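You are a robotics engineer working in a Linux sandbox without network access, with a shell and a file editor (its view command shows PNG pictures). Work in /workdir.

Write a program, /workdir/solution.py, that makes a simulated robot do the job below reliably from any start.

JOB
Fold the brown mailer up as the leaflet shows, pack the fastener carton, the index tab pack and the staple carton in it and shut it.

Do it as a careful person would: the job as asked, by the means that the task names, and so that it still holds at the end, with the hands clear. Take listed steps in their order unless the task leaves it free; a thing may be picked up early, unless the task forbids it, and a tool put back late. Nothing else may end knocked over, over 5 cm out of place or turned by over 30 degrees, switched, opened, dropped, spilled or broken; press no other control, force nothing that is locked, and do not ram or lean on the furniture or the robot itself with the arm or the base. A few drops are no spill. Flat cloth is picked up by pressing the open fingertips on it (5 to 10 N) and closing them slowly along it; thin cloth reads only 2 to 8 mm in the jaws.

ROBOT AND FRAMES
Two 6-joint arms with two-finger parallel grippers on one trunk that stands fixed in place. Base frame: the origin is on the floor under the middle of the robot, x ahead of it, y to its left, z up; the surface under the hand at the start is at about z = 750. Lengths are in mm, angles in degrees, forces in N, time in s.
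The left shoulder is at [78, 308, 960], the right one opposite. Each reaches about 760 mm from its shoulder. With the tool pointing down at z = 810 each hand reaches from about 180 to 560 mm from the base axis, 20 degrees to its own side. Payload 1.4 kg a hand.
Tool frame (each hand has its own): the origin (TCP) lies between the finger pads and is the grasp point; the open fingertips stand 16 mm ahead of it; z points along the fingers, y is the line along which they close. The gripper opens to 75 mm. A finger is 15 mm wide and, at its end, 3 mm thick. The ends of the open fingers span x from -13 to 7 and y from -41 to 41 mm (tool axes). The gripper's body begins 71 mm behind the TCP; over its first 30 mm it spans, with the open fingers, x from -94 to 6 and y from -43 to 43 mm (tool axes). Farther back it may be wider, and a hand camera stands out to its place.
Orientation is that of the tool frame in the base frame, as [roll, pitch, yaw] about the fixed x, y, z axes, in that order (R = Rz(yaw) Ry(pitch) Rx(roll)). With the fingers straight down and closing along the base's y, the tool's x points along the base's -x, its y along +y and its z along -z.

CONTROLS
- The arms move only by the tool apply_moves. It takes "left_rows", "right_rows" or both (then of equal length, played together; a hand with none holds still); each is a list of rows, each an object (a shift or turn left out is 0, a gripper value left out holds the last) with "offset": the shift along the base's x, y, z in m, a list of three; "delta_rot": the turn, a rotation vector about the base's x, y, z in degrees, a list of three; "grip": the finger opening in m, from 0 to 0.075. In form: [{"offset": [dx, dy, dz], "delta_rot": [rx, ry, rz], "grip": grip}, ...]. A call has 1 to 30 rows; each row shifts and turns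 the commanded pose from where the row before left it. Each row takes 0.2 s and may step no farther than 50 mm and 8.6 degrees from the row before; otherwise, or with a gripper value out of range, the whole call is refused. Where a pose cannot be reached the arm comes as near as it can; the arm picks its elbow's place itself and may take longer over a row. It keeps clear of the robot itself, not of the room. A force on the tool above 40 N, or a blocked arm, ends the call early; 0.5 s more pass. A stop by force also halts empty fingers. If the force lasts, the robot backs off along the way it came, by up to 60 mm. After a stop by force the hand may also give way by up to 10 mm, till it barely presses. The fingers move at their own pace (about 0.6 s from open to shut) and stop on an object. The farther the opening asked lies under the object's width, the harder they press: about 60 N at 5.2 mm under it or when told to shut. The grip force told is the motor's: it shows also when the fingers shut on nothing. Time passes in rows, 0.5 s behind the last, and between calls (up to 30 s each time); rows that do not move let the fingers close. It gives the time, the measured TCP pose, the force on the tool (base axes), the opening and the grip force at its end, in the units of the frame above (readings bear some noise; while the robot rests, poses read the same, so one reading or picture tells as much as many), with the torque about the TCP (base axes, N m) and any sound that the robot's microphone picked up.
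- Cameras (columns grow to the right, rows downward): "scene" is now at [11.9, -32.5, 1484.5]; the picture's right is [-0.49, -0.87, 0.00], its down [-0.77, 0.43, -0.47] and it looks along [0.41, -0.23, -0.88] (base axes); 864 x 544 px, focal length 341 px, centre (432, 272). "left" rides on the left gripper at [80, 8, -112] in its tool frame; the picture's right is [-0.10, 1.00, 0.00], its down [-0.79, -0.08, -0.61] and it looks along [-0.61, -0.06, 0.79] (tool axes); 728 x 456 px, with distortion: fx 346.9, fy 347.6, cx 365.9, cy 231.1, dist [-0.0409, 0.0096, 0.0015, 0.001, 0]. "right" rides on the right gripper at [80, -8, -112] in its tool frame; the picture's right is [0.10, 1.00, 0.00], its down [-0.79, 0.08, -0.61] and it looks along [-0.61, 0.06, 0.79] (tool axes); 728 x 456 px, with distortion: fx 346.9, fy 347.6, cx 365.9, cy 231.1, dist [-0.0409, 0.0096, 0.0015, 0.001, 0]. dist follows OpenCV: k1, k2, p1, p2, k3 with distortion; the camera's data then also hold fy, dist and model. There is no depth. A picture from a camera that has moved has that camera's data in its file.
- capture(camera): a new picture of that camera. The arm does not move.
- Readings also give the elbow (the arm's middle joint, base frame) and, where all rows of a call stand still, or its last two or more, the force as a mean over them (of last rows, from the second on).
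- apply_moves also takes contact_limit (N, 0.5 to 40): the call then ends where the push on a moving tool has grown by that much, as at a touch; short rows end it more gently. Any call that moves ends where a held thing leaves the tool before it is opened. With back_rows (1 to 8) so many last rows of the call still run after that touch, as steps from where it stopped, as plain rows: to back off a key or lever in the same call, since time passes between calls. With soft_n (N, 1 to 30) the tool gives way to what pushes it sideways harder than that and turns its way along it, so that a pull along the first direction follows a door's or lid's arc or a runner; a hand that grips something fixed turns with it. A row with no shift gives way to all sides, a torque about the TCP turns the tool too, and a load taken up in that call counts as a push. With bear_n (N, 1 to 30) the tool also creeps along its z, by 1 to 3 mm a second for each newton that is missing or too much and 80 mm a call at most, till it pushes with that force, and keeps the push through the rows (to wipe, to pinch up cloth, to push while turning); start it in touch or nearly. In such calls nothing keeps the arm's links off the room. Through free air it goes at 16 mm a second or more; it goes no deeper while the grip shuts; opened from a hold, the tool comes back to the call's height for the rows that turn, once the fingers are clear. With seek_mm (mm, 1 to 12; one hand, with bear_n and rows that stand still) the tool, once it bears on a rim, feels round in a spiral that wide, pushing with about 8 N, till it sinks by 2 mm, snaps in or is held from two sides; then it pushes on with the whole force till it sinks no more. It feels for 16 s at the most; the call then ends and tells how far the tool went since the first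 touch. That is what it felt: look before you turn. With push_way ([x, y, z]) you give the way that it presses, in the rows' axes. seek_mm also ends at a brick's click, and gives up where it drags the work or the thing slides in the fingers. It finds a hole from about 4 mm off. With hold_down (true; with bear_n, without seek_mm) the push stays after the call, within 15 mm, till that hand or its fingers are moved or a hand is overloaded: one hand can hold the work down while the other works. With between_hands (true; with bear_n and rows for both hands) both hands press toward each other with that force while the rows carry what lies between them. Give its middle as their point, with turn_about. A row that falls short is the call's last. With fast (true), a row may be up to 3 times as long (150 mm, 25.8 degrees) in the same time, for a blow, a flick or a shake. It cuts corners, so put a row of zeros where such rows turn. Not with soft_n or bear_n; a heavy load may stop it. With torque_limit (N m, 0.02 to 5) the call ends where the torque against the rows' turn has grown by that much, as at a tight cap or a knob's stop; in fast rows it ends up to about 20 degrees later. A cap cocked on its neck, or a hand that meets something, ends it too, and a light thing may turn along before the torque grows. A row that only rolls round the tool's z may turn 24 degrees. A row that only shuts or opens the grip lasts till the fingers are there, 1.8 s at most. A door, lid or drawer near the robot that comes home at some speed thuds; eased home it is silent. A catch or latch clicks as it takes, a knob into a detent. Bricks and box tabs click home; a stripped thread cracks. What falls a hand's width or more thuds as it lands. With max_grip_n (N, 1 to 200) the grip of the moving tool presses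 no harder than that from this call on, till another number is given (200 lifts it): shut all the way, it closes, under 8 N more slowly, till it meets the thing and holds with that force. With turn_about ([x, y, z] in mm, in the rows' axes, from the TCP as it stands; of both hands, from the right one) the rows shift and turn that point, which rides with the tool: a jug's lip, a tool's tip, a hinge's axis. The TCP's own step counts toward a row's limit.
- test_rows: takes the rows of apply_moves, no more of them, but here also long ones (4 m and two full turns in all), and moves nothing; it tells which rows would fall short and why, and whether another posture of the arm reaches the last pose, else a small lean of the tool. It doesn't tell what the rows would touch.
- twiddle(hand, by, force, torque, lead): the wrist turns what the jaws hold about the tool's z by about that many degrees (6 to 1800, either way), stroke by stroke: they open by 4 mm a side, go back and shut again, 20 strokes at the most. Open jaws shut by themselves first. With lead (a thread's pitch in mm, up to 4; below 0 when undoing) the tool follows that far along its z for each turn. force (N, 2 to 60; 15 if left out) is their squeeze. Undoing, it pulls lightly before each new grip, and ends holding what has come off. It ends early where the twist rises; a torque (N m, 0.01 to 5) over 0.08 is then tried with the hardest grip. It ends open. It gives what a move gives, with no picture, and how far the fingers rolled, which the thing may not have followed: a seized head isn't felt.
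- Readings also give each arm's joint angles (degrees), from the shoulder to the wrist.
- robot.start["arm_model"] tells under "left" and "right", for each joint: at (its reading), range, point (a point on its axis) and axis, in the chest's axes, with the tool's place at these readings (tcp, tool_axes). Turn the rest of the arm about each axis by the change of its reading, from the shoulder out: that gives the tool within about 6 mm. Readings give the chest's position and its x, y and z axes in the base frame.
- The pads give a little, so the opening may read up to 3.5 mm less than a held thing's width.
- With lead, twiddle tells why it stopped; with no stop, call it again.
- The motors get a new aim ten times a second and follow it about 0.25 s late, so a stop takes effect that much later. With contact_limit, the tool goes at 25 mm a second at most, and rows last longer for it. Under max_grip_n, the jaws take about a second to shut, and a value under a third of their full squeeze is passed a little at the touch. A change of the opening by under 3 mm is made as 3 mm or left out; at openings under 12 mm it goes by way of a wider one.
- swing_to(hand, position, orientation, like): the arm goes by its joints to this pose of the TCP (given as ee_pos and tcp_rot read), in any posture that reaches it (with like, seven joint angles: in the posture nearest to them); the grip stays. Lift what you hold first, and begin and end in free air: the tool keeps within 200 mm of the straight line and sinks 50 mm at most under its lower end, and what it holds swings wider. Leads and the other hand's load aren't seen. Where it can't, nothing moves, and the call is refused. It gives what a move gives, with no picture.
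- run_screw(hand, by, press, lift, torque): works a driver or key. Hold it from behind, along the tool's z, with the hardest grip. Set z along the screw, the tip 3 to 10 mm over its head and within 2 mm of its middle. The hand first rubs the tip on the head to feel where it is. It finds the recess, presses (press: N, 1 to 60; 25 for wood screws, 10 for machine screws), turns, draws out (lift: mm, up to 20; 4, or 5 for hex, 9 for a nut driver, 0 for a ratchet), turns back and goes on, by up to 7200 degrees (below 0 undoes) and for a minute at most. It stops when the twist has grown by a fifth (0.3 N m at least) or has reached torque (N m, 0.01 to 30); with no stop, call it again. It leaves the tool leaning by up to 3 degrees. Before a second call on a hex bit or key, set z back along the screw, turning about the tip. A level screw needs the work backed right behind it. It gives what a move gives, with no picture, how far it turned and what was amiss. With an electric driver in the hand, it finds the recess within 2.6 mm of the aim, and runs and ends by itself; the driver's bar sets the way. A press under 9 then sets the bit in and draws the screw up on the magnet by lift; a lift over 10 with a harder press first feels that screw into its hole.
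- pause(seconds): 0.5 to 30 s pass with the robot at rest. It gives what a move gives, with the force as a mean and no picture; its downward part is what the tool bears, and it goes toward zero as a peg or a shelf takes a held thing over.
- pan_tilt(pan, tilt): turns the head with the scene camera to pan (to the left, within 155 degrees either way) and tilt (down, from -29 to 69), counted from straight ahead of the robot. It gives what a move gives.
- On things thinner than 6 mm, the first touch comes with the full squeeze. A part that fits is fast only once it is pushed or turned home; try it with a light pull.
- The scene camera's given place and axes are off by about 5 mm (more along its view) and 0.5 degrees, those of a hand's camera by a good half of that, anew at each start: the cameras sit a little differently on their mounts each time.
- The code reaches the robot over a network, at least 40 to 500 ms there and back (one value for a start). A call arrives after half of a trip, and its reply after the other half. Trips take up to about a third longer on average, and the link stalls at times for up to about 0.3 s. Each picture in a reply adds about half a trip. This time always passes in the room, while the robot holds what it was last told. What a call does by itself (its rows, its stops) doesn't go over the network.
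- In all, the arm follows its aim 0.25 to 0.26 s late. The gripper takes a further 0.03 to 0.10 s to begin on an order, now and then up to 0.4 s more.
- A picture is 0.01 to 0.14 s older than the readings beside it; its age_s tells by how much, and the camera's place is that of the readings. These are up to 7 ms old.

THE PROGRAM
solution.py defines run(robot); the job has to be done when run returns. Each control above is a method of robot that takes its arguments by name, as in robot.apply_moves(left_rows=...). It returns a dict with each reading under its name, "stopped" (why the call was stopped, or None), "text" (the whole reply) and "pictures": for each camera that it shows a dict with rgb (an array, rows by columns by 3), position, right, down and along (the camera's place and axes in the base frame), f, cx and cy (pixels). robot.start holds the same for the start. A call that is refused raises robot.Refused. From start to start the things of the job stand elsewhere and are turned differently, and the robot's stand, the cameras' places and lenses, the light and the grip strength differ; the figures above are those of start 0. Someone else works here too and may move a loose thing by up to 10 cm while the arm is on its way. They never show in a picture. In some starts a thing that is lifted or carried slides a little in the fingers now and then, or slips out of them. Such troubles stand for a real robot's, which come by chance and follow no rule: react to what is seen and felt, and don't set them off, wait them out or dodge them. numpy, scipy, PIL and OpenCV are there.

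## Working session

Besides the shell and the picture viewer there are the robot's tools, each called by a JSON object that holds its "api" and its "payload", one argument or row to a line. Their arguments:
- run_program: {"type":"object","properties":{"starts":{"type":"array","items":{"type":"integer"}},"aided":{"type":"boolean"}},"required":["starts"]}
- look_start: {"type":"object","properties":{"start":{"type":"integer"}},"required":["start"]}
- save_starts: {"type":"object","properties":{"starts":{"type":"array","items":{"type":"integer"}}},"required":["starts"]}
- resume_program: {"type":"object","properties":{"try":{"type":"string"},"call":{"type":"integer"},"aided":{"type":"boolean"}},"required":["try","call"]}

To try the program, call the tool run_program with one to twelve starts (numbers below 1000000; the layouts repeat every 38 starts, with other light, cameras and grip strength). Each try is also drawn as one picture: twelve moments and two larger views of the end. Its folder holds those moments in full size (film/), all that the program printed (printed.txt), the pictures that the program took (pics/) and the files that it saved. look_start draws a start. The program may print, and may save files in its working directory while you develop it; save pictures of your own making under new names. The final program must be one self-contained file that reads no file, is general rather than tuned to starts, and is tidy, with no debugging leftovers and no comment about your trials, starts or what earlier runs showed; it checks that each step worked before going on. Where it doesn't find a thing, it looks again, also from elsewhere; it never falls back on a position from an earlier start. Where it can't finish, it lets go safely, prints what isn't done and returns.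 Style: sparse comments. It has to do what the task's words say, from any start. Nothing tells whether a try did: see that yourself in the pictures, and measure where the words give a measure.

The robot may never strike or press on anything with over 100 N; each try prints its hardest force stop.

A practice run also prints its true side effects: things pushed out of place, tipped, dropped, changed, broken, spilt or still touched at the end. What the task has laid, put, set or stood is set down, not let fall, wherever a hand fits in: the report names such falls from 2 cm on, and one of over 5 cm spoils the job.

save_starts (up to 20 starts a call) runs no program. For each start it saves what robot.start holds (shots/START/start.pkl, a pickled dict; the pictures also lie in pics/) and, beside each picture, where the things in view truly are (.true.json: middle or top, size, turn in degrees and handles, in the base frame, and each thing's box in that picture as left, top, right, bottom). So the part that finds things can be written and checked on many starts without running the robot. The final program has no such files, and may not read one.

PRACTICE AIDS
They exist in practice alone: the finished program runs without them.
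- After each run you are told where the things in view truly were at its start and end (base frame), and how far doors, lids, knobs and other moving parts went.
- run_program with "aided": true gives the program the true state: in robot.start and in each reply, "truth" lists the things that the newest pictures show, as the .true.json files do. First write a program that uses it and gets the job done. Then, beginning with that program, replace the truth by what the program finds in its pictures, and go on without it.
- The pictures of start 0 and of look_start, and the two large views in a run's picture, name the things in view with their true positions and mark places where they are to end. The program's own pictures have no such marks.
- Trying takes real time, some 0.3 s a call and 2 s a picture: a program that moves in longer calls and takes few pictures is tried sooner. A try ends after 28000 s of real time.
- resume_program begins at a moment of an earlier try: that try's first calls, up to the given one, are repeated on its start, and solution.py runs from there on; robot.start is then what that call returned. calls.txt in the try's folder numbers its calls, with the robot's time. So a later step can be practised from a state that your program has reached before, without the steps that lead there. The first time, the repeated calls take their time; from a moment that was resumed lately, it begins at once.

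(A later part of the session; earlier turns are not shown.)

```bash
cd /workdir; sed -n 1,480p src/e_job.py
```

```text
from d_rig import *


# ---------------------------------------------------------------- the job

PARK = {'left': leaning('left', (250, 450, 960)), 'right': leaning('right', (250, -450, 960))}
OTHER = {'left': 'right', 'right': 'left'}
MIDDLE = vec(2, 0, 16)
PALM = vec(6, 0, -71)
CLEAR = 100
SET_TIME = 8
CARTON_LEAN = 32
HOLD_LEAN = 38

# Where the mailer is put for each stage, so that both arms reach what they need.
FLAT_YAW = -52
HELD_YAW = {'right': -85, 'left': -93}
WALL_PLACE = flat(392, -102, -93)
PACK_PLACE = flat(374, -130, -70)
WING_PLACE = {1: flat(395, -105, -108), -1: flat(412, -125, -83)}
LID_PLACE = flat(395, -105, -82)


def reach_of(hand, p):
    return np.hypot(p[0] - 60, p[1] - (300 if hand == 'left' else -300))


def at_ease(hand, T):
    q = inverse(hand, T)
    return slack(q) > 10 and q[2] > 54


def lean_for(hand, p, least=0, roll=0):
    """The least lean at which a hand's fingertips get to p with the joints well off their stops."""
    return next((a for a in range(least, 40, 2) if at_ease(hand, leaning(hand, p, a, roll, TIP))), 40)


def near(A, B, far, turned):
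    return (np.array(gap(A, B)) < (far, turned)).all()


class Job:
    """M is the mailer's frame as last measured, folds its creases' angles, held the panel that each hand holds."""

    def __init__(self, rig):
        self.rig = rig
        self.M = np.eye(4)
        self.folds = dict.fromkeys(PANELS, 0.)
        self.held = {}
        self.places = []
        self.card = None
        self.home = None
        self.level = CARD
        self.picked_at = None

    def to(self, hand, p, pose, grip=None, push=(0, 0, 0), speed=120):
        """A stop for the hand's working point, all in the mailer's frame."""
        R = stance(*pose) if np.ndim(pose) == 1 else pose
        T = self.M @ frame(vec(*p) - R @ self.rig.arms[hand].point, R)
        return To(T, grip, self.M[:3, :3] @ vec(*push), speed)

    def where(self, hand):
        arm = self.rig.arms[hand]
        return apply(inv(self.M) @ arm.pose, arm.point)

    def park(self, *hands):
        away = {h: (PARK[h], None) for h in hands if not near(self.rig.arms[h].goal, PARK[h], 3, 2)}
        if away:
            self.rig.swing(away)

    def turn_head(self, pan):
        self.rig.take(self.rig.call('pan_tilt', pan=pan, tilt=60))

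    # ------------------------------------------------------------ finding and placing the blank

    def find_blank(self):
        for pan in (-15, -35, 5):
            self.turn_head(pan)
            view = self.rig.look('scene')
            seen, agreed = fit_blank(view, spot_blank(view), (8, 5, 3, 2))
            if agreed > .7:
                X = view.T @ inv(seen)
                return flat(X[0, 3], X[1, 3], yaw_of(X)), view, seen
        raise Trouble('the flat mailer is nowhere to be seen')

    def sight(self, hand, M):
        """Looks at the blank from four poses of a hand and fits the arms to what it sees."""
        rig, count = self.rig, 0
        for back, up, lean, roll in ((40, 115, 10, 0), (10, 60, 24, 55), (10, 60, 10, -55), (30, 50, 34, 0)):
            def pose(p):
                return leaning(hand, p, lean_for(hand, p, lean, roll), roll, TIP)

            p = M[:3, 3] + rz(heading(hand, M[:3, 3])) @ vec(-back, 0, up)
            p[0] = max(p[0], 330)
            while not at_ease(hand, pose(p)) and reach_of(hand, p) > 400:
                p = p + rz(heading(hand, p)) @ vec(-8, 0, 2)
            rig.swing({hand: (pose(p), 75)})
            shot = rig.look(hand)
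            T, agreed = fit_blank(shot, M, (24, 20, 16, 12, 8, 5, 3, 3), rough=True)
            if agreed > .6:
                rig.sightings.append((hand, shot.q, T, len(self.places) - 1))
                rig.tips += [(shot, tip, uv) for tip, uv in find_fingertips(shot, rig.arms[hand].opening)]
                M = rig.calibrate(self.places)
                count += 1
        self.park(hand)
        return M, count

    def survey(self):
        """Finds the blank and uses it as a target to calibrate both arms."""
        rig = self.rig
        for _ in range(3):
            M, view, seen = self.find_blank()
            kept = len(rig.sightings), len(rig.tips), len(self.places)
            X = view.told @ inv(seen)
            self.places.append(flat(X[0, 3], X[1, 3], yaw_of(X)))
            M, left = self.sight('left', M)
            M, right = self.sight('right', M)
            _, again, still = self.find_blank()
            self.note(f'survey {left} {right} {rig.misfit:.2f} {M[:2, 3]} {yaw_of(M):.1f}')
            if min(left, right) >= 3 and gap(X, again.told @ inv(still))[0] < 8 and rig.misfit < 2:
                rig.scene_error = inv(again.told) @ M @ still
                self.M = M
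                self.card = again.colour_at(apply(again.T @ inv(still), BLANK_FACE))
                return
            del rig.sightings[kept[0]:], rig.tips[kept[1]:], self.places[kept[2]:]
        raise Trouble('the mailer could not be measured')

    def workplace(self):
        """Where the blank is folded: clear of the goods board and short of the leaflet."""
        xs, ys = np.arange(600, 900, 3.), np.arange(-380, -80, 3.)
        top = self.rig.look('scene').from_above(flat(0, 0, 0), xs, ys)
        white = ((top[..., 2] > 1.15 * self.card[2]) & (top[..., 2] > .78 * top[..., 0])).mean(0) > .08
        foot = xs[white.argmax()] if white.any() else xs[-1]
        self.note(f'leaflet {foot}')
        return flat(np.clip(foot - 312, 368, 388), -232, FLAT_YAW)

    def drag(self, goal):
        """Slides the flat blank with one fingertip of each hand."""
        rig = self.rig
        n = int(max(np.divide(gap(self.M, goal), (25, 6)).max(), 1)) + 1
        way = [blend(self.M, goal, t) for t in np.linspace(0, 1, n + 1)]
        spots = [(s * u, v, CARD) for s in (1, -1) for u, v in
                 ((70, -95), (70, -30), (70, 30), (70, 90), (60, 160), (50, 265), (115, -85), (115, 85), (110, 188),
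                  (130, -35), (130, 35), (205, -30), (205, 30))]
        tracks = np.array([apply(T, spots) for T in way])
        nearest = np.array([T[0, 3] - 60 for T in way])[:, None]
        ease = {h: np.minimum(np.minimum(620 - reach_of(h, tracks.T).T, reach_of(h, tracks.T).T - 230),
                              2 * (tracks[..., 0] - np.maximum(nearest, 250)) + 40).min(0) for h in HANDS}
        apart = tracks[:, :, None] - tracks[:, None]
        score = np.minimum(np.minimum(ease['left'][:, None], ease['right'][None]),
                           np.minimum(np.linalg.norm(apart[0], axis=-1) - 230, apart[..., 1].min(0) - 110))
        down, landing, pulling = vec(0, 0, -9), {}, {}
        for h, k in zip(HANDS, np.unravel_index(score.argmax(), score.shape)):
            track = tracks[:, k]
            rig.arms[h].point = TIP
            lean = max(lean_for(h, p, 8) for p in track)
            poses = [leaning(h, p, lean, 0, TIP) for p in track]
            pulls = [2.7 * unit(d + 1e-6) + down for d in np.diff(track, axis=0)]
            landing[h] = [To(shifted(poses[0], (0, 0, 12))), To(poses[0], speed=25), To(poses[0], push=down, speed=30)]
            pulling[h] = [To(blend(A, B, t, TIP), 0, pull) for A, B, pull in zip(poses[:1] + poses, poses, pulls[:1] + pulls)
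                          for t in (.34, .67, 1)]
        rig.swing({h: (shifted(stops[0].T, (0, 0, 50)), 0) for h, stops in landing.items()})
        rig.both(landing)
        rig.play(pulling)
        for _ in range(8):
            short = {h: a.short * (1, 1, 0) for h, a in rig.arms.items()}
            if max(map(np.linalg.norm, short.values())) < 4:
                break
            rig.play({h: [To(a.goal, 0, a.push + .1 * np.clip(short[h], -7, 7))] * 2 for h, a in rig.arms.items()})
        rig.both({h: [To(a.pose, push=down, speed=30)] for h, a in rig.arms.items()})
        self.rise(*HANDS)
        self.park(*HANDS)

    def place_blank(self):
        self.park(*HANDS)
        self.survey()
        self.home = self.workplace()
        for _ in range(6):
            if near(self.M, self.home, 9, 3):
                return self.survey()
            self.drag(self.home)
            self.M = self.find_blank()[0]
            self.note(f'dragged {self.M[:2, 3]} {yaw_of(self.M):.1f}')
        raise Trouble('the blank does not follow the fingers')

    # ------------------------------------------------------------ measuring the mailer

    def picture(self):
        view = self.rig.look('scene')
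        view.learn_card(self.card)
        return view

    def locate(self, *loose, unsure=()):
        """Measures the mailer's place and some folds; those in unsure may lie anywhere."""
        view = self.picture()
        M, folds, share = fit = fit_mailer(view, self.M, self.folds, loose)
        if share < .5 and not self.held:
            moved = fit_mailer(view, seek_mailer(view, self.M, self.folds), self.folds, loose)
            M, folds, share = moved if moved[2] > 1.3 * share else fit
        for name in unsure:
            ways = guesses(name)
            part = family(next(iter(ways[0])))
            folds = max(({**folds, **way} for way in ways), key=lambda f: Edges(view, M, f, part).score())
            loose = tuple({**dict.fromkeys(loose), **ways[0]})
        if unsure:
            M, folds, share = fit_mailer(view, M, folds, loose, (3, 2, 2))
        self.note(f'located {M[:2, 3]} {yaw_of(M):.1f} ' + ' '.join(f'{k}={folds[k]:.1f}' for k in loose) + f' {share:.2f}', view=view)
        if share < .25:
            raise Trouble('the mailer does not look as it should')
        self.M, self.folds = M, folds

    def check(self, name, least, *loose):
        self.locate(*loose, unsure=(name,))
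        if self.folds[name] < least:
            raise Trouble(f'the {name} is not folded far enough')

    def spot(self, name, u, v, angle=None, z=0):
        """A point of a panel that is folded by an angle, and the way that its inner face looks."""
        T = placed(self.folds if angle is None else {**self.folds, name: angle}, name)
        return apply(T, (u, v, z)), T[:3, 2]

    # ------------------------------------------------------------ hands on the card

    def aloft(self, hand, T, height):
        """A pose raised till the fingertips are that high, and leant as far as the arm needs."""
        T = shifted(T, (0, 0, max(TABLE + height - apply(T, TIP)[2], 0)))
        tip = apply(T, TIP)
        axis = rz(heading(hand, tip)) @ vec(0, -1, 0)
        poses = [frame(tip - R @ TIP, R) for R in (from_rotvec(a * axis) @ T[:3, :3] for a in range(0, 30, 3))]
        return next((P for P in poses if at_ease(hand, P)), poses[-1])

    def rise(self, *hands, height=CLEAR):
        arms = self.rig.arms
        for h in hands:
            self.held.pop(h, None)
        self.rig.both({h: [To(arms[h].goal, speed=40), To(self.aloft(h, arms[h].goal, height))] for h in hands})

    def over(self, hand, stop):
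        """Brings a hand through the air to above a stop."""
        if apply(self.rig.arms[hand].goal, TIP)[2] < TABLE + CLEAR - 3:
            self.rise(hand)
        self.rig.swing({hand: (self.aloft(hand, stop.T, CLEAR), stop.grip)})

    def pin(self, hand, u, v, pose, force):
        """Holds the card down on the table with a shut hand."""
        self.rig.arms[hand].point = TIP
        self.over(hand, self.to(hand, (u, v, 0), pose, 0))
        self.rig.move(hand, self.to(hand, (u, v, 22), pose), self.to(hand, (u, v, CARD), pose, speed=25),
                      self.to(hand, (u, v, CARD), pose, push=(0, 0, -force), speed=25))
        self.folds['base'], self.held[hand] = 0, 'base'
        self.note(f'pinned {hand}')

    def pinch(self, hand, name, u, v, R, opening=36):
        """Takes a panel by its faces, the fingertips at (u, v) of it."""
        rig = self.rig
        rig.arms[hand].point = MIDDLE
        T = placed(self.folds, name)
        p, R = apply(T, (u, v, CARD / 2)), T[:3, :3] @ R
        before = self.to(hand, p - 37 * R[:, 2], R, opening)
        self.over(hand, before)
        rig.move(hand, before, self.to(hand, p, R, speed=60))
        rig.settle(hand)
        rig.move(hand, *[self.to(hand, p, R, g, speed=40) for g in (14, 8, 0, 0, 0, 0)])
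        self.note(f'pinched {name}')
        if not .5 < rig.arms[hand].opening < 5:
            raise Trouble(f'the {name} is not between the fingers')
        self.held[hand] = name

    def carry(self, hand, M, press=3, **folds):
        """Slides the mailer, and changes folds, by the panel that a hand holds."""
        arm, name = self.rig.arms[hand], self.held[hand]
        grasp = inv(self.M @ placed(self.folds, name)) @ arm.goal
        stops = []
        for t in np.linspace(0, 1, 7)[1:]:
            now = {**self.folds, **{k: self.folds[k] * (1 - t) + a * t for k, a in folds.items()}}
            stops.append(To(blend(self.M, M, t) @ placed(now, name) @ grasp, push=(0, 0, -press * (not now['base'])), speed=60))
        self.rig.move(hand, *stops)
        self.M, self.folds = M, now
        if arm.opening < .5:
            raise Trouble(f'the {name} has slipped from the fingers')

    def press(self, hand, force):
        self.rig.move(hand, To(self.rig.arms[hand].goal, push=(0, 0, -force), speed=25))

    def let_go(self, hand, opening=24):
        T = self.rig.arms[hand].goal
        self.rig.move(hand, To(T, speed=30), *[To(T, opening)] * 3, To(shifted(T, -35 * T[:3, 2]), speed=70))
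        self.rise(hand)

    def gate(self, s):
        """A pose beside the box's front corner, from which a hand gets to the front wall clear of the lid."""
        R = rx(-90) @ astride(90 + s * HOLD_LEAN, -s)
        return self.M @ frame(vec(s * 150, -80, 105) - R @ MIDDLE, R)

    def free(self, *hands):
        """Lets go of the mailer and parks these hands."""
        for s, hand in SIDE.items():
            name = self.held.get(hand) if hand in hands else None
            if name == 'base':
                self.rise(hand)
            elif name:
                self.let_go(hand)
            if name == 'front' and self.folds['right outer']:
                self.rig.move(hand, To(self.gate(s)))
        self.park(*hands)
        # Left alone, the blank tips up rather than lift its lid off the table.
        if not self.held and self.folds['back'] < 20:
            self.folds['base'] = self.folds['back']

    def hold_blank(self, hand):
        """Holds the blank flat by its front wall and turns it for the other hand."""
        if self.held.get(hand) != 'front':
            self.free(*HANDS)
            self.locate('base', 'back', 'front')
            self.pinch(hand, 'front', *((32, -102, astride(100)) if hand == 'right' else (-50, -102, astride(60))))
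            self.carry(hand, self.M, base=0)
            self.carry(hand, flat(*self.home[:2, 3], HELD_YAW[hand]))
            self.press(hand, 10)
        self.locate('back', 'front')

    def hold_box(self, s, place):
        """Holds the box by its front wall and sets it at a place."""
        hand = SIDE[s]
        if self.held.get(hand) != 'front':
            self.free(*HANDS)
            self.locate('lid')
            self.rig.swing({hand: (self.gate(s), 30)})
            self.pinch(hand, 'front', s * 52, -102, astride(90 + s * HOLD_LEAN, -s), opening=30)
        if not near(self.M, place, 8, 3):
            self.carry(hand, place, press=2)
        self.press(hand, 10)
        self.locate('lid')

    def hold_wall(self, s):
        """Grips a double wall, from above unless the fingers already straddle it."""
        rig, hand = self.rig, SIDE[s]
        rig.arms[hand].point = TIP
        stop = self.to(hand, (s * 89, 4, 24), (0, 37, 90), 18, speed=30)
        if not near(rig.arms[hand].goal, stop.T, 40, 20):
            self.over(hand, To(stop.T, 30))
            rig.move(hand, To(shifted(stop.T, (0, 0, 55)), speed=60))
            rig.settle(hand)
        elif hand in self.held:
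            rig.move(hand, To(rig.arms[hand].goal, speed=30), *[To(rig.arms[hand].goal, 18)] * 3)
        rig.move(hand, stop, *[To(stop.T, 0)] * 5)
        self.note('wall', 'scene')
        if not 6 < rig.arms[hand].opening < 13:
            raise Trouble(f'the {hand} wall is not between the fingers')
        self.held[hand] = hand + ' outer'

    def sweep(self, hand, name, u, v, angles, pose, moment, z):
        """Takes a fingertip round a panel's hinge, pushing on its outer face; pose depends on the angle."""
        lever = (vec(u, v, 0) - PANELS[name].pivot) @ PANELS[name].out
        stops = []
        for a, share in angles:
            p, inward = self.spot(name, u, v, a, z)
            stops.append(self.to(hand, p, pose(a), push=share * moment / lever * inward, speed=50))
        self.rig.move(hand, *stops)

    def crease(self, hand, name, u, v, start, pose, moment, most=158, last=1, z=0):
        """Folds a panel nearly flat and holds it there, so that it springs back to about a right angle."""
        angles = np.linspace(start, most, 12)
        self.sweep(hand, name, u, v, zip(angles, np.interp(angles, (most - 30, most), (1, last))), pose, moment, z)
        self.rig.wait(SET_TIME)
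        self.note(f'flat {name}')
        self.sweep(hand, name, u, v, [(most - 15, .8), (130, .5), (110, .2), (90, 0), (78, 0)], pose, moment, z)
        self.folds[name] = 93
        self.rise(hand)

    # ------------------------------------------------------------ front wall and ears

    def peel(self, u, force=10, angle=40):
        """Tips the front half up by the friction of a fingertip on its cut edge; it stays a little off the table."""
        rig, edge, R = self.rig, vec(u, -126.2, 0), stance(6, 6, -6)
        base, pin = PANELS['base'], rig.here('left')
        out, lever = base.out, (edge - base.pivot) @ base.out
        rig.arms['right'].point = vec(6, 20 * np.sign(R[:, 1] @ out), 16)

        def braced(share):
            return To(pin.T, push=pin.push + self.M[:3, :3] @ (share * force * out), speed=10)

        def pressing(a, speed):
            T = base.fold(a)
            push = T[:3, :3] @ (-force * np.interp(a, (0, 9), (.7, 1)) * out + (0, 0, min(a / 7, 1.4)))
            return self.to('right', apply(T, edge), rx(a / 2) @ R, push=push, speed=speed)

        def support(view, a):
            M, folds, _ = fit_mailer(view, self.M, {**self.folds, 'base': a, 'back': a, 'front': a / 4}, ('base', 'back', 'front'))
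            return Edges(view, M, folds).score()

        self.over('right', self.to('right', edge + 8 * out, R, 40))
        for _ in range(4):
            if self.folds['back'] > 3.5:
                return
            rig.move('right', self.to('right', edge + 7 * out + (0, 0, 8), R, speed=90))
            rig.settle('right')
            rig.move('right', self.to('right', edge + 5 * out, R, push=(0, 0, -5), speed=18))
            rig.both({'right': [self.to('right', edge, R, push=-.7 * force * out + (0, 0, -5), speed=5)], 'left': [braced(.6)]})
            self.note(f'loaded {(edge - self.where("right")) @ out:.1f}')
            view = None
            if (edge - self.where('right')) @ out < 9:
                rig.move('right', pressing(0, 5), pressing(250 / lever, 6), pressing(600 / lever, 12),
                         *[pressing(a, lever / 4.5) for a in np.linspace(600 / lever, angle, 7)[1:]])
                view = self.picture()
                self.note(f'peeled {support(view, angle - 3):.0f} {support(view, 0):.0f}', view=view)
            rig.both({'right': [To(rig.arms['right'].goal, speed=12)], 'left': [braced(0)]})
            rig.move('right', self.to('right', edge + 9 * out + (0, 0, 10), rx(17) @ R, speed=50))
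            if view and support(view, angle - 3) > support(view, 0):
                self.folds['back'] = 8
                return
            self.locate(unsure=('back',))
            self.folds['base'], force = 0, 1.06 * force
        raise Trouble('the card does not come off the table')

    def crease_front_wall(self):
        rig, u, spot, stand = self.rig, 52, (-35, 35), (26, 7, 80)

        def pose(a):
            return stance(-14, np.interp(a, (20, 150), (35, 20)), 0)

        if self.folds['front'] > 75:
            return
        if self.folds['back'] < 3.5 and not near(self.M, self.home, 15, 5):
            self.place_blank()
        self.pin('left', -20, 85, (34, 10, 70), 19)
        self.peel(u)
        rig.move('right', self.to('right', (u, -140, 10), pose(20), speed=60), self.to('right', (u, -131, 4), pose(20), speed=30),
                 self.to('right', (u, -116, 4), pose(20), speed=20))
        self.rise('left', height=40)
        rig.move('left', *[self.to('left', (*spot, z), stand, push=(0, 0, -force), speed=speed)
                           for z, force, speed in ((40, 0, 120), (15, 0, 40), (CARD, 0, 15), (CARD, 22, 25))])
        self.note('pinned')
        self.crease('right', 'front', u, -114, 10, pose, 150, 156, 5)
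        self.rise('left')
        self.folds.update({'left front ear': -27, 'right front ear': -27})
        self.free(*HANDS)
        self.check('front', 75, 'base', 'back', 'left front ear', 'right front ear')

    def crease_front_ear(self, s):
        hand, name = SIDE[s], SIDE[s] + ' front ear'

        def pose(a):
            return stance(-20, 8, np.interp(a, (-50, 165), (0, 55))) if s > 0 else stance(30, 0, 108)

        self.hold_blank(SIDE[-s])
        self.rig.arms[hand].point = MIDDLE
        first = self.to(hand, self.spot(name, s * 130, -95, -62, -4)[0], pose(-62), 0)
        self.over(hand, first)
        self.rig.move(hand, first)
        self.crease(hand, name, s * 130, -95, -45, pose, 55, z=-4)
        self.check(name, 80, 'back', 'front')

    def crease_back_ear(self, s):
        """The back wall's crease has kept a slight bend, so a fingertip fits under the ear's far corner."""
        rig, hand, name, v = self.rig, SIDE[s], SIDE[s] + ' back ear', 102

        def pose(a):
            return stance(-s * np.interp(a, (20, 160), (33, 25)), 13 if s > 0 else 8, 90 if s > 0 else 80)

        if s > 0:
            self.hold_blank('left')
        else:
            self.pin('right', 45, 25, (0, 6, 0), 16)
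            self.locate('back', 'front')
        rig.arms[hand].point = TIP
        self.over(hand, self.to(hand, (s * 156, v, 0), pose(0), 0))
        rig.move(hand, self.to(hand, (s * 156, v, 12), pose(0), speed=90))
        rig.settle(hand)
        rig.move(hand, self.to(hand, (s * 154, v, 1), pose(0), push=(0, 0, -2), speed=18))
        for force in (2.5, 4, 5.5):
            rig.move(hand, self.to(hand, (s * 137, v, 1), pose(0), push=(-s * force, 0, -1.5), speed=18))
            self.note(f'wedged {force}')
            if s * self.where(hand)[0] < 148:
                break
        rig.move(hand, self.to(hand, self.spot(name, s * 130, v, 8, -3)[0], pose(0), push=(-1.5 * s, 0, .7), speed=25))
        self.crease(hand, name, s * 130, v, 20, pose, 55, 165, z=-3)
        self.check(name, 80, 'back', 'front')

    # ------------------------------------------------------------ back wall and sides
```

```bash
cd /workdir; sed -n 481,925p src/e_job.py; cat src/dbg.py
```

```text
    def raise_back_wall(self):
        """Turns the back wall up by its right ear, grasp after grasp, and keeps hold of it."""
        name = 'right back ear'
        for _ in range(5):
            self.locate('back', name)
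            start = self.folds['back']
            spot = np.interp(start, (10, 35), (110, 117)), np.interp(start, (10, 35), (85, 95))
            p = self.spot(name, *spot)[0] + (0, 0, 25)
            lean = next((a for a in range(-14, 10, 2) if at_ease('right', self.to('right', p, (0, a, 90)).T)), 10)
            lean = max(lean, start - 52)
            self.pinch('right', name, *spot, astride(180 - lean + start), opening=30)
            goal = start + 46 - lean
            if goal > 88:
                break
            self.carry('right', self.M, press=2, back=min(goal, 80))
            self.rig.wait(SET_TIME)
            self.carry('right', self.M, press=0, back=.63 * self.folds['back'] - 5)
            self.free('right')
        else:
            raise Trouble('the back wall does not come up')
        self.carry('right', self.M, press=2, back=60)
        self.carry('left', self.M, press=8, front=97)
        self.free('left')
        self.carry('right', shifted(self.M, (20, 0, 0)), press=5, back=95)
        self.press('right', 12)
        self.folds.update(front=91, back=92, lid=-1.2)
        self.locate('back', 'front')

    def ease_back_wall(self):
        """Lets the back wall lean out a little, so that the side wall gets past the lid's wing."""
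        arm = self.rig.arms['right']
        self.press('right', 6)
        for _ in range(6):
            self.locate('back', 'front')
            off = 88 - self.folds['back']
            if abs(off) < 1:
                return
            turn = self.M @ PANELS['back'].fold(np.clip(off, -4, 4)) @ inv(self.M)
            self.rig.move('right', To(turn @ arm.goal, push=arm.push, speed=20))
        if abs(off) > 4:
            raise Trouble('the back wall does not stand upright')

    def roll_side(self, s):
        """Stands an outer wall up, rolls the inner wall over the ears and presses its tabs into their slots."""
        rig, hand, holder = self.rig, SIDE[s], SIDE[-s]
        arm, clicks = rig.arms[hand], rig.clicks
        outer, top, inner = family(hand + ' outer')
        arm.point = TIP

        def finger(u, z, tu, tv, opening=0, push=(0, 0, 0), speed=50):
            """A stop for the tip of the finger that is nearer to the box's middle."""
            R = stance(-s * tu, tv, 90)
            return self.to(hand, (s * u, -2, z) + (opening / 2 + 1.5) * R[:, 1] * np.sign(s * R[0, 1]), R, opening, push, speed)

        def on_wall(a, rolled, tu, tv, opening, force):
            T = placed({outer: a, top: rolled / 2, inner: rolled / 2}, inner)
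            p = apply(T, (s * (np.interp(a, (10, 70), (222, 205)) + np.interp(rolled, (90, 170), (0, 14))), 0, -1.5))
            return finger(s * p[0], p[2], tu, tv, opening, force * T[:3, 2], 35)

        # The other hand tilts the box, which lifts the side's far edge off the table.
        held, before = rig.here(holder), self.where(holder)
        edge = self.M @ frame((-s * 93, 0, 0))
        tilted = edge @ frame(R=ry(-s * 4.5)) @ inv(edge) @ held.T
        self.over(hand, finger(254, 0, 33, 10))
        rig.both({hand: [finger(254, 14, 33, 10, speed=90)], holder: [To(tilted, push=held.push / 2, speed=15)]})
        rig.settle(hand)
        self.note('tilted')
        rig.move(hand, finger(250, 4, 33, 10, speed=25), finger(222, 4, 33, 10, speed=25))
        rig.move(holder, To(held.T, push=held.push, speed=15))
        self.M = self.M @ frame((self.where(holder) - before) * (1, 1, 0))
        self.note('wedged')
        rig.move(hand, *[on_wall(a, min(a, 12), np.interp(a, (0, 90), (33, 24)), np.interp(a, (0, 70), (10, 32)), 0, 1.2)
                         for a in np.linspace(8, 90, 8)])
        self.note('upright', 'scene')
        rig.move(hand, *[on_wall(90, rolled, tu, 34, opening, np.interp(rolled, (30, 50, 130), (4, 3.3, 3)))
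                         for rolled, tu, opening in ((30, 24, 0), (45, 24, 20), (60, 23, 55), (75, 22, 62), (90, 20, 62),
                                                     (110, 16, 56), (130, 8, 46))])
        self.note('rolled', 'scene')
        rig.move(hand, finger(56, 30, 3, 34, 40, (0, 0, -3), 30), finger(57, 12, 0, 34, 38, (0, 0, -2), 30))
        self.note('deep')
        rig.move(hand, *[finger(93.5 - opening, 12, 0, 34, opening) for opening in range(34, 9, -4)])
        squeezing = arm.goal
        for v in (16, 30, 22):
            rig.move(hand, To(squeezing, speed=30), *[To(squeezing, 0)] * 6)
            self.note('squeezed', 'scene')
            if not 6 < arm.opening < 13:
                raise Trouble(f'the {hand} wall is not between the fingers')
            rig.move(hand, *[To(squeezing, 17)] * 3)
            u = self.where(hand)[0]
            rig.move(hand, self.to(hand, (u, v, 20), (0, 42, 90), speed=30), self.to(hand, (u, v, 8), (0, 42, 90), push=(0, 0, -3), speed=20))
            arm.point = PALM
            for force in (14, 19, 25):
                if rig.clicks < clicks + 2:
                    self.press(hand, force)
                    self.note(f'pressed {force} {rig.clicks - clicks}')
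            self.press(hand, 0)
            arm.point = TIP
            if rig.clicks >= clicks + 2:
                self.folds.update({outer: 90, top: 90, inner: 90, hand + ' front ear': 90, hand + ' back ear': 90})
                return
        raise Trouble(f'the tabs of the {hand} wall do not click home')

    def fold_left_side(self):
        self.free('right')
        self.hold_blank('left')
        self.raise_back_wall()
        self.ease_back_wall()
        self.roll_side(-1)

    def fold_right_side(self):
        walls = ('back', 'front', 'right back ear', 'right front ear')
        self.hold_wall(-1)
        self.free('right')
        self.locate(*walls)
        self.carry('left', WALL_PLACE)
        self.locate(*walls)
        self.hold_wall(-1)
        self.press('left', 8)
        self.locate(*walls)
        self.roll_side(1)

    # ------------------------------------------------------------ the goods

    def find_goods(self, name):
        for pan in (-15, 15, 40, -45):
            self.turn_head(pan)
            C = find_carton(self.rig.look('scene'), name, TABLE + BOARD, (430, 50), 450)
            if C is not None:
                break
        if pan != -15:
            self.turn_head(-15)
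        if C is None:
            raise Trouble(f'the {name} is nowhere to be seen')
        return C

    def in_box(self, C):
        return (np.abs(apply(inv(self.M), C[:3, 3])[:2]) < (95, 65)).all()

    def grasp(self, name, C):
        """The left hand's pose across a carton's width."""
        C = C if -112 < yaw_of(C) <= 68 else C @ frame(R=rz(180))
        for side in range(0, 17, 2):
            for turn in (0, 8, -8, 16, -16):
                G = C @ frame(R=rz(turn))
                R = stance(CARTON_LEAN, side * np.sign(G[0, 1]), 0)
                T = G @ frame(vec(-4, 0, 2.5 + sind(side) * (GOODS[name][0][1] / 2 + 9)) - R @ TIP, R)
                q = inverse('left', shifted(T, (0, 0, 20)))
                if slack(q) > 8 and q[2] > 40:
                    return T
        raise Trouble(f'the {name} is out of reach')

    def pick(self, name, C):
        rig, arm, width = self.rig, self.rig.arms['left'], GOODS[name][0][1]
        arm.point = TIP

        def look():
            return find_carton(rig.look('left'), name, TABLE + BOARD, C[:2, 3], 150)

        for turn in range(7):
            T = self.grasp(name, C)
            roll = inverse('left', T)[5]
            T = frame(T[:3, 3], rz(np.clip(roll, -85, 85) - roll) @ T[:3, :3])
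            rig.swing({'left': (self.aloft('left', T @ frame((18, 0, -100)), 90), 75)})
            before, C = C, look()
            self.note(f'carton {before[:3, 3]} {yaw_of(before):.1f}' + ('' if C is None else f' {C[:3, 3]} {yaw_of(C):.1f}'), 'left')
            if C is None:
                self.park('left')
                C = self.find_goods(name)
                continue
            if gap(before, C)[0] > 25:
                continue
            T = self.grasp(name, C)
            above = To(shifted(T, (0, 0, 26)), width + 18)
            rig.move('left', above)
            rig.settle('left')
            seen = look()
            self.note('hover ' + ('' if seen is None else f' {seen[:3, 3]} {yaw_of(seen):.1f}'), 'left')
            if turn > 2 if seen is None else (np.abs(apply(inv(C), seen[:3, 3])[:2]) < (12, 7)).all():
                rig.move('left', To(T, speed=40), To(shifted(T, (0, 0, -BOARD - 2)), speed=18))
                sunk = apply(T, TIP)[2] - apply(arm.pose, TIP)[2]
                self.note(f'sunk {sunk:.1f}')
                if sunk > -5:
                    T = shifted(T, (0, 0, 2.5 - sunk))
                    rig.move('left', To(T, speed=20))
                    rig.squeeze = 12
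                    rig.move('left', *[To(T, 0, speed=300)] * 7)
                    self.note(f'gripped {arm.opening:.1f}')
                    if abs(arm.opening - width) < 5:
                        self.picked_at = T
                        rig.move('left', To(shifted(T, (0, 0, 15)), speed=40),
                                 To(self.aloft('left', shifted(T, (-15, max(150 - T[1, 3], 0), 0)), 45)))
                        return
                    self.release(width + 18)
            rig.move('left', above)
            self.rise('left')
        raise Trouble(f'the {name} does not get into the hand')

    def release(self, opening):
        T = self.rig.arms['left'].goal
        self.rig.move('left', To(T, speed=20), *[To(T, opening, speed=300)] * 4, To(shifted(T, (0, 0, 25)), speed=50))
        self.rig.squeeze, self.picked_at = 200, None

    def set_box(self):
        """Sets the box where the left hand can reach into it."""
        if not self.held:
            self.locate('lid')
        if not near(self.M, PACK_PLACE, 20, 7):
            self.hold_wall(1)
            self.free('left')
            self.carry('right', PACK_PLACE)
            self.free('right')
            self.locate('lid')

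    def deliver(self, name):
        """Sets the held carton down on the stack in the box; False if it has slipped out on the way."""
        rig, arm, width = self.rig, self.rig.arms['left'], GOODS[name][0][1]

        def at(u, v, z, **how):
            return self.to('left', (u - 4, v + 2, z), (CARTON_LEAN, 3, 0), **how)

        self.locate()
        way = [at(-290, -10, 78), at(-190, -25, 108), at(-90, -20, 108), at(0, 0, 108)]
        rig.move('left', *way)
        self.locate()
        rig.move('left', at(0, 0, 108, speed=60))
        rig.settle('left')
        self.note(f'over {arm.opening:.1f}', 'left')
        holding = arm.opening > width - 5
        if holding:
            rig.move('left', at(0, 0, self.level + 15, speed=70))
            rig.settle('left')
            rig.move('left', at(0, 0, self.level + 3, speed=20), at(0, 0, self.level + 3, push=(0, 0, -3), speed=20))
            self.note('down')
        self.release(width + 8)
        rig.move('left', at(0, 0, 108), *way[::-1])
        self.park('left')
        return holding

    def pack(self, name):
        self.set_box()
        for _ in range(4):
            C = self.find_goods(name)
            if not self.in_box(C):
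                self.pick(name, C)
            if self.in_box(C) or self.deliver(name):
                self.level += GOODS[name][0][2]
                return
        raise Trouble(f'the {name} keeps slipping from the fingers')

    # ------------------------------------------------------------ the lid

    def crease_wing(self, s):
        """Takes one finger round the wing's hinge and squeezes the wing against the lid."""
        rig, hand, name = self.rig, SIDE[s], SIDE[s] + ' wing'
        lean, v, depth = (60, 186.6, 36) if s > 0 else (76, 173.6, 33)
        self.hold_box(-s, WING_PLACE[s])
        rig.arms[hand].point = MIDDLE

        def normal(a):
            return placed({**self.folds, name: a}, name)[:3, 2]

        def at(a, radius, opening, pushing=False, speed=45):
            L = placed({**self.folds, 'lid': self.folds['lid'] + pushing * np.interp(a, (0, 14, 40, 90), (0, 9, 6, 0))}, 'lid')
            p = apply(L, (s * (82 + radius * cosd(a)), v, CARD / 2 + radius * sind(a) - opening / 2))
            force = pushing * np.interp(a, (0, 14, 40, 100, 125), (0, 2.7, 2.1, 1.9, 0))
            return self.to(hand, p, L[:3, :3] @ astride(-90 - s * lean, s), opening, force * normal(a), speed)

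        def squeezing(a, pushing=False):
            radius = np.interp(a, (60, 110, 163), (46, 41, depth / cosd(17)))
            return at(a, radius, radius * sind(a) + np.interp(a, (100, 163), (7, 2.7)) if a > 90 else 50, pushing)

        behind = at(-22, 46, 50, speed=70)
        rig.swing({hand: (shifted(behind.T, self.M[:3, :3] @ vec(s * 45, 0, 15)), 50)})
        rig.move(hand, behind)
        rig.settle(hand)
        self.note('behind')
        rig.move(hand, squeezing(0))
        added = 0
        for a in (14, 28, 45, 60, 75, 90):
            added = rig.follow(hand, squeezing(a, True), self.M[:3, :3] @ normal(a), added, within=5)
            self.note(f'wing {a} {added:.1f} {rig.arms[hand].short @ self.M[:3, :3] @ normal(a):.1f}')
        rig.move(hand, *[squeezing(a, True) for a in np.linspace(100, 163, 7)])
        rig.wait(SET_TIME)
        self.note('squeezed', 'scene')
        rig.move(hand, *[squeezing(a) for a in np.linspace(155, 75, 7)], at(40, 100, 50, speed=90))
        self.folds[name] = 95
        self.park(hand)
        self.check(name, 86, 'lid')

    def crease_flap(self):
        rig = self.rig
        self.hold_box(1, WING_PLACE[-1])
        rig.arms['left'].point = MIDDLE
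        start = self.folds['flap']

        def at(a, u, opening, speed=40):
            T = placed({**self.folds, 'flap': a, 'lid': np.interp(a, (80, 116), (self.folds['lid'], -12))}, 'flap')
            return self.to('left', apply(T, (u, 268, CARD / 2)), T[:3, :3] @ astride(0, -1), opening, speed=speed)

        rig.swing({'left': (at(start, -135, 44).T, 44)})
        rig.move('left', at(start, -56, 44, 70))
        rig.settle('left')
        rig.move('left', *[at(start, -56, g, 50) for g in (20, 10, 0, 0, 0, 0)])
        self.note('pinched')
        if not .5 < rig.arms['left'].opening < 5:
            raise Trouble('the flap is not between the fingers')
        rig.move('left', *[at(a, -56, 0) for a in np.linspace(start, 116, 13)[1:]])
        rig.wait(SET_TIME)
        self.note('bent')
        rig.move('left', *[at(a, -56, 0) for a in np.linspace(116, 68, 6)[1:]], *[at(68, -56, 24)] * 3, at(68, -150, 24, 80))
        self.folds['flap'] = 63
        self.check('flap', 52, 'lid')

    def shut_lid(self):
        """Squeezes the corner of lid and tuck flap, brings the flap in behind the front wall and presses the lid down."""
        if self.folds['lid'] > 84:
            return
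        if self.held or not near(self.M, LID_PLACE, 15, 5):
            self.hold_box(1, LID_PLACE)
            self.free('right')
        self.locate('lid', 'flap')
        rig, turn, first, rest = self.rig, self.M[:3, :3], self.folds['lid'], self.folds['flap']
        rig.arms['left'].point, rig.arms['right'].point = vec(5, 0, 16), TIP
        backstop = [self.to('right', p, (-36, lean, 90), 0, speed=speed) for p, lean, speed in
                    (((120, 72, 105), 12, 90), ((55, 74, 60), 6, 90), ((30, 70, 28), 2, 60), ((30, 61, 28), 2, 20))]

        def on(name, lid, flap, along):
            return apply(placed({**self.folds, 'lid': lid, 'flap': flap}, name), (0, 237.8 + along, 0))

        def onward(a):
            return vec(0, -cosd(a), -sind(a))

        def between(rear, front, push):
            span = rear - front
            R = rx(np.degrees(np.arctan2(span[2], span[1]))) @ stance(54, 0, 0)
            return self.to('left', (rear + front) / 2, R, np.linalg.norm(span), push, 35)

        def folding(flap, force):
            front = on('flap', first, flap, np.interp(flap, (60, 100), (53, 46)))
            return between(front - 70 * onward(first - 15), front, force * onward(first + flap + 15))

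        def corner(lid):
            push = np.interp(lid, (25, 50), (4.5, 3)) * onward(lid + 104) + np.interp(lid, (10, 25), (2.2, 1.6)) * onward(lid + 14)
            return between(on('lid', lid, 114, -30), on('flap', lid, 114, 45), push)

        def closing(lid, span, slope):
            rear = on('lid', lid, 0, -30)
            return between(rear, rear + span * onward(slope), 2.6 * onward(lid))

        above = folding(rest - 20, 0)
        rig.swing({'left': (shifted(above.T, turn @ vec(-100, 0, 10)), 70)})
        rig.move('left', above)
        rig.settle('left')
        self.note('above')
        rig.move('left', folding(rest, 0), *[folding(a, 2.8) for a in np.linspace(rest + 10, 110, 5)])
        self.note('pushed', 'scene')
        added, backed = 0, False
        for lid in np.arange(65, min(first + 2, 60), -6)[::-1]:
            # From here on the push would slide the box, so the right hand's shut fingers back it up.
            if lid > 30 and not backed:
                rig.swing({'right': (backstop[0].T, 0)})
                rig.move('right', *backstop[1:3])
                rig.settle('right')
                rig.move('right', backstop[3])
                backed = True
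            added = rig.follow('left', corner(lid), turn @ onward(lid + 14), added)
            self.note(f'lid {lid} {added:.1f} {rig.arms["left"].short @ turn @ onward(lid + 14):.1f}')
        self.note('entered', 'scene')
        rig.move('left', closing(66, 45, 38), closing(69, 45, 24), closing(74, 60, 20))
        self.note('tucked', 'scene')
        rig.move('left', closing(82, 60, 20), closing(90, 60, 20))
        self.note('down')
        self.press('left', 5)
        self.note('pressed', 'scene')
        self.press('left', 0)
        self.rise('left', height=130)
        rig.move('right', *backstop[2::-1])
        self.park(*HANDS)
        self.folds.update(lid=90, flap=90)
        self.check('lid', 84)

    # ------------------------------------------------------------ the whole

    def back_off(self):
        """Sets down what is carried, lets go of the mailer and takes both hands away, each to its own side."""
        rig = self.rig
        with suppress(Trouble):
            if self.picked_at is not None:
                self.rise('left', height=110)
                rig.move('left', To(self.aloft('left', self.picked_at, 110)), To(shifted(self.picked_at, (0, 0, 15))),
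                         To(self.picked_at, speed=25))
                self.release(min(rig.arms['left'].opening + 18, 75))
        rig.squeeze = 200
        for s, hand in sorted(SIDE.items(), key=lambda item: item[1] in self.held):
            arm = rig.arms[hand]
            with suppress(Trouble):
                if not near(arm.goal, PARK[hand], 3, 2):
                    self.let_go(hand, np.clip(arm.opening + 16, 24, 75))
                    aside = s * max(170 - s * self.where(hand)[0], 0) * self.M[:3, 0]
                    rig.move(hand, To(self.aloft(hand, shifted(arm.goal, aside), CLEAR)))
            with suppress(Trouble):
                self.park(hand)
        self.held.clear()
        self.free()

    def steps(self):
        """What is to be done, how, and the folds that a failed try leaves in doubt."""
        return [('laying the blank out', self.place_blank, None),
                ('the front wall', self.crease_front_wall, ('back', 'front')),
                ('the left back ear', lambda: self.crease_back_ear(-1), ('left back ear',)),
                ('the left front ear', lambda: self.crease_front_ear(-1), ('left front ear',)),
                ('the right front ear', lambda: self.crease_front_ear(1), ('right front ear',)),
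                ('the right back ear', lambda: self.crease_back_ear(1), ('right back ear',)),
                ('the back wall and the left side', self.fold_left_side, ('back',)),
                ('the right side', self.fold_right_side, ()),
                *[(f'packing the {name}', lambda name=name: self.pack(name), ()) for name in GOODS],
                ('the right wing', lambda: self.crease_wing(1), ('right wing',)),
                ('the tuck flap', self.crease_flap, ('flap',)),
                ('the left wing', lambda: self.crease_wing(-1), ('left wing',)),
                ('shutting the lid', self.shut_lid, ('lid',))]

    def attempt(self, what, step, doubts):
        for again in range(4):
            try:
                if again and doubts is not None:
                    self.locate(unsure=doubts)
                step()
                return True
            except Trouble as trouble:
                print(f'Trouble with {what}: {trouble}.')
                self.note('trouble', 'scene')
                self.back_off()
        return False

    def work(self):
        steps = self.steps()
        for k, step in enumerate(steps):
            if not self.attempt(*step):
                print('Not done: ' + ', '.join(what for what, *_ in steps[k:]) + '.')
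                return
        print('The mailer is folded, packed and shut.')


def run(robot):
    Job(Rig(robot)).work()
import sys,pickle,os,time
from e_job import *
from PIL import Image
np.set_printoptions(precision=1,suppress=True,linewidth=200)
SHORT={'front wall':'F','back wall':'B','left front ear':'lfe','right front ear':'rfe','left back ear':'lbe','right back ear':'rbe','left outer wall':'lo','right outer wall':'ro','left wall top':'lt','right wall top':'rt','left inner wall':'li','right inner wall':'ri','lid':'L','left lid wing':'lw','right lid wing':'rw','tuck flap':'T'}
class DRig(Rig):
    n=0; now=0; watch=(); full=False; truth={}; quiet=False
    def call(self,name,**args):
        r=super().call(name,**args); self.n+=1; self.now=r.get('time_s',self.now)
        self.truth={t['name'].replace('brown mailer ',''):t for t in r.get('truth',[])}
        if name!='capture':
            odd=[l for l in r['text'].split('\n') if not l.startswith(('time_s','left_','right_','chest','head pan','left joints','right joints'))]
            if odd: print('   !!',self.n,*odd)
        return r
    def state(self):
        t=self.truth; m=t.get('brown mailer')
        s=' '.join(f"{v}={t[k]['now']:.1f}" for k,v in SHORT.items() if k in t and (min(abs(t[k]['now']),abs(t[k]['now']-90))>1.5 or self.full or (k in self.watch)))
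        return (f"M={m['centre'][0]:.0f},{m['centre'][1]:.0f},{m['centre'][2]:.0f} {m['yaw']:.0f} t{m['tilt']} " if m else '')+s
    def tell(self,tag,M=np.eye(4),hands=HANDS,cams=('scene',)):
        tr={}
        for c in cams:
            v=self.look(c); tr.update(self.truth); Image.fromarray(v.rgb).save(f'v_{self.n:03d}_{tag.replace(" ","_")}_{c}.jpg',quality=90)
        if cams: self.truth=tr
        s=''
        for h in hands:
            a=self.arms[h]; s+=f" {h[0]}: p={apply(inv(M),a.pose[:3,3])} e={M[:3,:3].T@(a.pose[:3,3]-a.goal[:3,3])} o={a.opening:.0f}"
        print(f'#{self.n} {self.now:.0f}s {tag}:',self.state(),s)
    def save(self,name,**extra):
        d={k:v for k,v in self.__dict__.items() if k!='robot'}
        pickle.dump((d,extra),open(f'ck_{name}.pkl','wb')); print(f'== checkpoint {name} at call {self.n}')
    def load(self,run,name):
        d,extra=pickle.load(open(f'/workdir/runs/{run}/ck_{name}.pkl','rb')); self.__dict__.update(d)
        for a in self.arms.values(): a.__dict__.setdefault('push',np.zeros(3)); a.__dict__.setdefault('point',vec(2,0,16))
        return extra
def begin():
    sys.stdout=open('out.txt','w',buffering=1)
def tool(p,z,y,at=(0,0,0)):
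    z=unit(z); y=unit(np.array(y,float)-z*(z@np.array(y,float))); R=np.c_[np.cross(y,z),y,z]
    return frame(np.array(p,float)-R@vec(*at),R)
def link_frames(hand,T):
    q=inverse(hand,T); R=rz(q[0]); p=SHOULDER+R@vec(20,0,0); F=[]
    for turn,link in ((q[1],(0,0,264)),(q[2]-90,(245,0,60)),(q[3],(74,0,0))):
        R=R@ry(turn); p=p+R@vec(*link); F.append(frame(p,R))
    F.append(frame(p,R@rz(90-q[4])))
    F=[MIRROR@f for f in F] if hand=='left' else F
    return np.array(F[:3]+[F[3]]+[T@MIRROR if hand=='left' else T])
_link,_sph=pickle.load(open('/workdir/dev/spheres.pkl','rb'))
def spheres(hand,T):
    f=link_frames(hand,T)[_link]; return np.einsum('kij,kj->ki',f[:,:3,:3],_sph[:,:3])+f[:,:3,3]
def clear(L,R):
    A,B=spheres('left',L),spheres('right',R)
    return (np.linalg.norm(A[:,None]-B[None],axis=-1)-_sph[:,3][:,None]-_sph[:,3][None]).min()
def room(hand,T):
    s=spheres(hand,T); r=_sph[:,3]; use=_link>=2
    box=np.hypot(np.maximum(s[:,0]-160,0),np.maximum(s[:,2]-885,0))-r
    cyl=np.hypot(s[:,0]-60,s[:,1]-(300 if hand=='left' else -300))-r-62
    return min(box[use].min(),cyl[use].min())

class DJob(Job):
    forces=False; errors=False
    first=0
    def steps(self): return super().steps()[self.first:]
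    def attempt(self,what,step,doubts):
        def wrapped():
            try: step()
            except Trouble as e:
                import traceback; print('TB',' < '.join(f'{f.name}:{f.lineno}' for f in traceback.extract_tb(e.__traceback__)[::-1])); raise
        ok=super().attempt(what,wrapped,doubts)
        if ok: self.mark(f's{[w for w,*_ in Job.steps(self)].index(what)+1}')
        return ok
    def note(self,tag,*cams,view=None):
        rig=self.rig; tr=dict(rig.truth)
        if view is not None:
            import copy; v=copy.copy(view); v.soft=v.log=v.like=None; v.hidden=v.hidden.astype(np.uint8)
            pickle.dump((v,rig.truth,self.M,dict(self.folds)),open(f'v_{rig.n:03d}_{tag.split()[0]}_scene.pkl','wb')); Image.fromarray(v.rgb).save(f'v_{rig.n:03d}_{tag.split()[0]}_scene.jpg',quality=90)
        for c in cams:
            v=rig.look(c); tr.update(rig.truth); Image.fromarray(v.rgb).save(f'v_{rig.n:03d}_{tag.split()[0]}_{c}.jpg',quality=90)
            v.soft=None; v.hidden=v.hidden.astype(np.uint8); pickle.dump((v,rig.truth,self.M,dict(self.folds)),open(f'v_{rig.n:03d}_{tag.split()[0]}_{c}.pkl','wb'))
        rig.truth=tr
        s=''
        for h in HANDS:
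            p=self.where(h)
            if np.hypot(*p[:2])<330 and p[2]<190: s+=f" {h[0].upper()}{p}"+(f"o{rig.arms[h].opening:.0f}")+(f" F{self.M[:3,:3].T@rig.arms[h].force}" if self.forces else '')+(f" e{p-apply(inv(self.M)@rig.arms[h].goal,rig.arms[h].point)} p{self.M[:3,:3].T@rig.arms[h].push}" if self.errors else '')
        print(f'#{rig.n} {rig.now:.0f}s {tag}:',rig.state(),s)
    def save(self,name):
        for v,_,_ in self.rig.tips: v.rgb=v.soft=v.hidden=None
        self.rig.save(name,**{k:v for k,v in self.__dict__.items() if k!='rig'})
    def load(self,run,name):
        self.__dict__.update(self.rig.load(run,name))
    def mark(self,name): self.save(name)
def start(robot,run=None,name=None):
    begin(); job=DJob(DRig(robot))
    if run: job.load(run,name); job.first=int(name[1:])
    return job

LONG={'front wall':'front','back wall':'back','lid':'lid','tuck flap':'flap'}
for _s in ('left','right'): LONG.update({f'{_s} front ear':f'{_s} front ear',f'{_s} back ear':f'{_s} back ear',f'{_s} outer wall':f'{_s} outer',f'{_s} wall top':f'{_s} top',f'{_s} inner wall':f'{_s} inner',f'{_s} lid wing':f'{_s} wing'})
def true_folds(t): return {v:t[k]['now'] for k,v in LONG.items() if k in t}
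def load_view(f):
    v,t,M,folds=pickle.load(open(f,'rb')); v.soft=cv2.GaussianBlur(v.rgb.astype(np.float32),(0,0),.7); v.hidden=v.hidden.astype(np.float32); return v,t,M,folds
def overlay(v,M,folds,z=3,pad=25):
    e=Edges(v,M,folds); e.find(2); lo=np.maximum(e.uv.min(0)-pad,0).astype(int); hi=(e.uv.max(0)+pad).astype(int)
    im=cv2.resize(v.rgb[lo[1]:hi[1],lo[0]:hi[0]],None,fx=z,fy=z,interpolation=cv2.INTER_CUBIC); r=np.abs(e.miss(frames_of(M,folds)))
    for p,f,d,c in zip(e.uv,e.found,r,e.clear): cv2.circle(im,tuple(((p-lo+.5)*z).astype(int)),1,((0,255,0) if c else (0,255,255)) if f and d<1 else (255,0,0),-1)
    return im
def sheet(ims,cols=3,file='/workdir/dev/v.png',w=None):
    w=w or 1400//cols; ims=[cv2.resize(i,(w,int(i.shape[0]*w/i.shape[1])),interpolation=cv2.INTER_AREA) for i in ims]; h=max(i.shape[0] for i in ims)
    W=np.zeros((h*((len(ims)+cols-1)//cols),w*cols,3),np.uint8)
    for k,i in enumerate(ims): W[k//cols*h:k//cols*h+i.shape[0],k%cols*w:(k%cols+1)*w]=i
    Image.fromarray(W).save(file)
```

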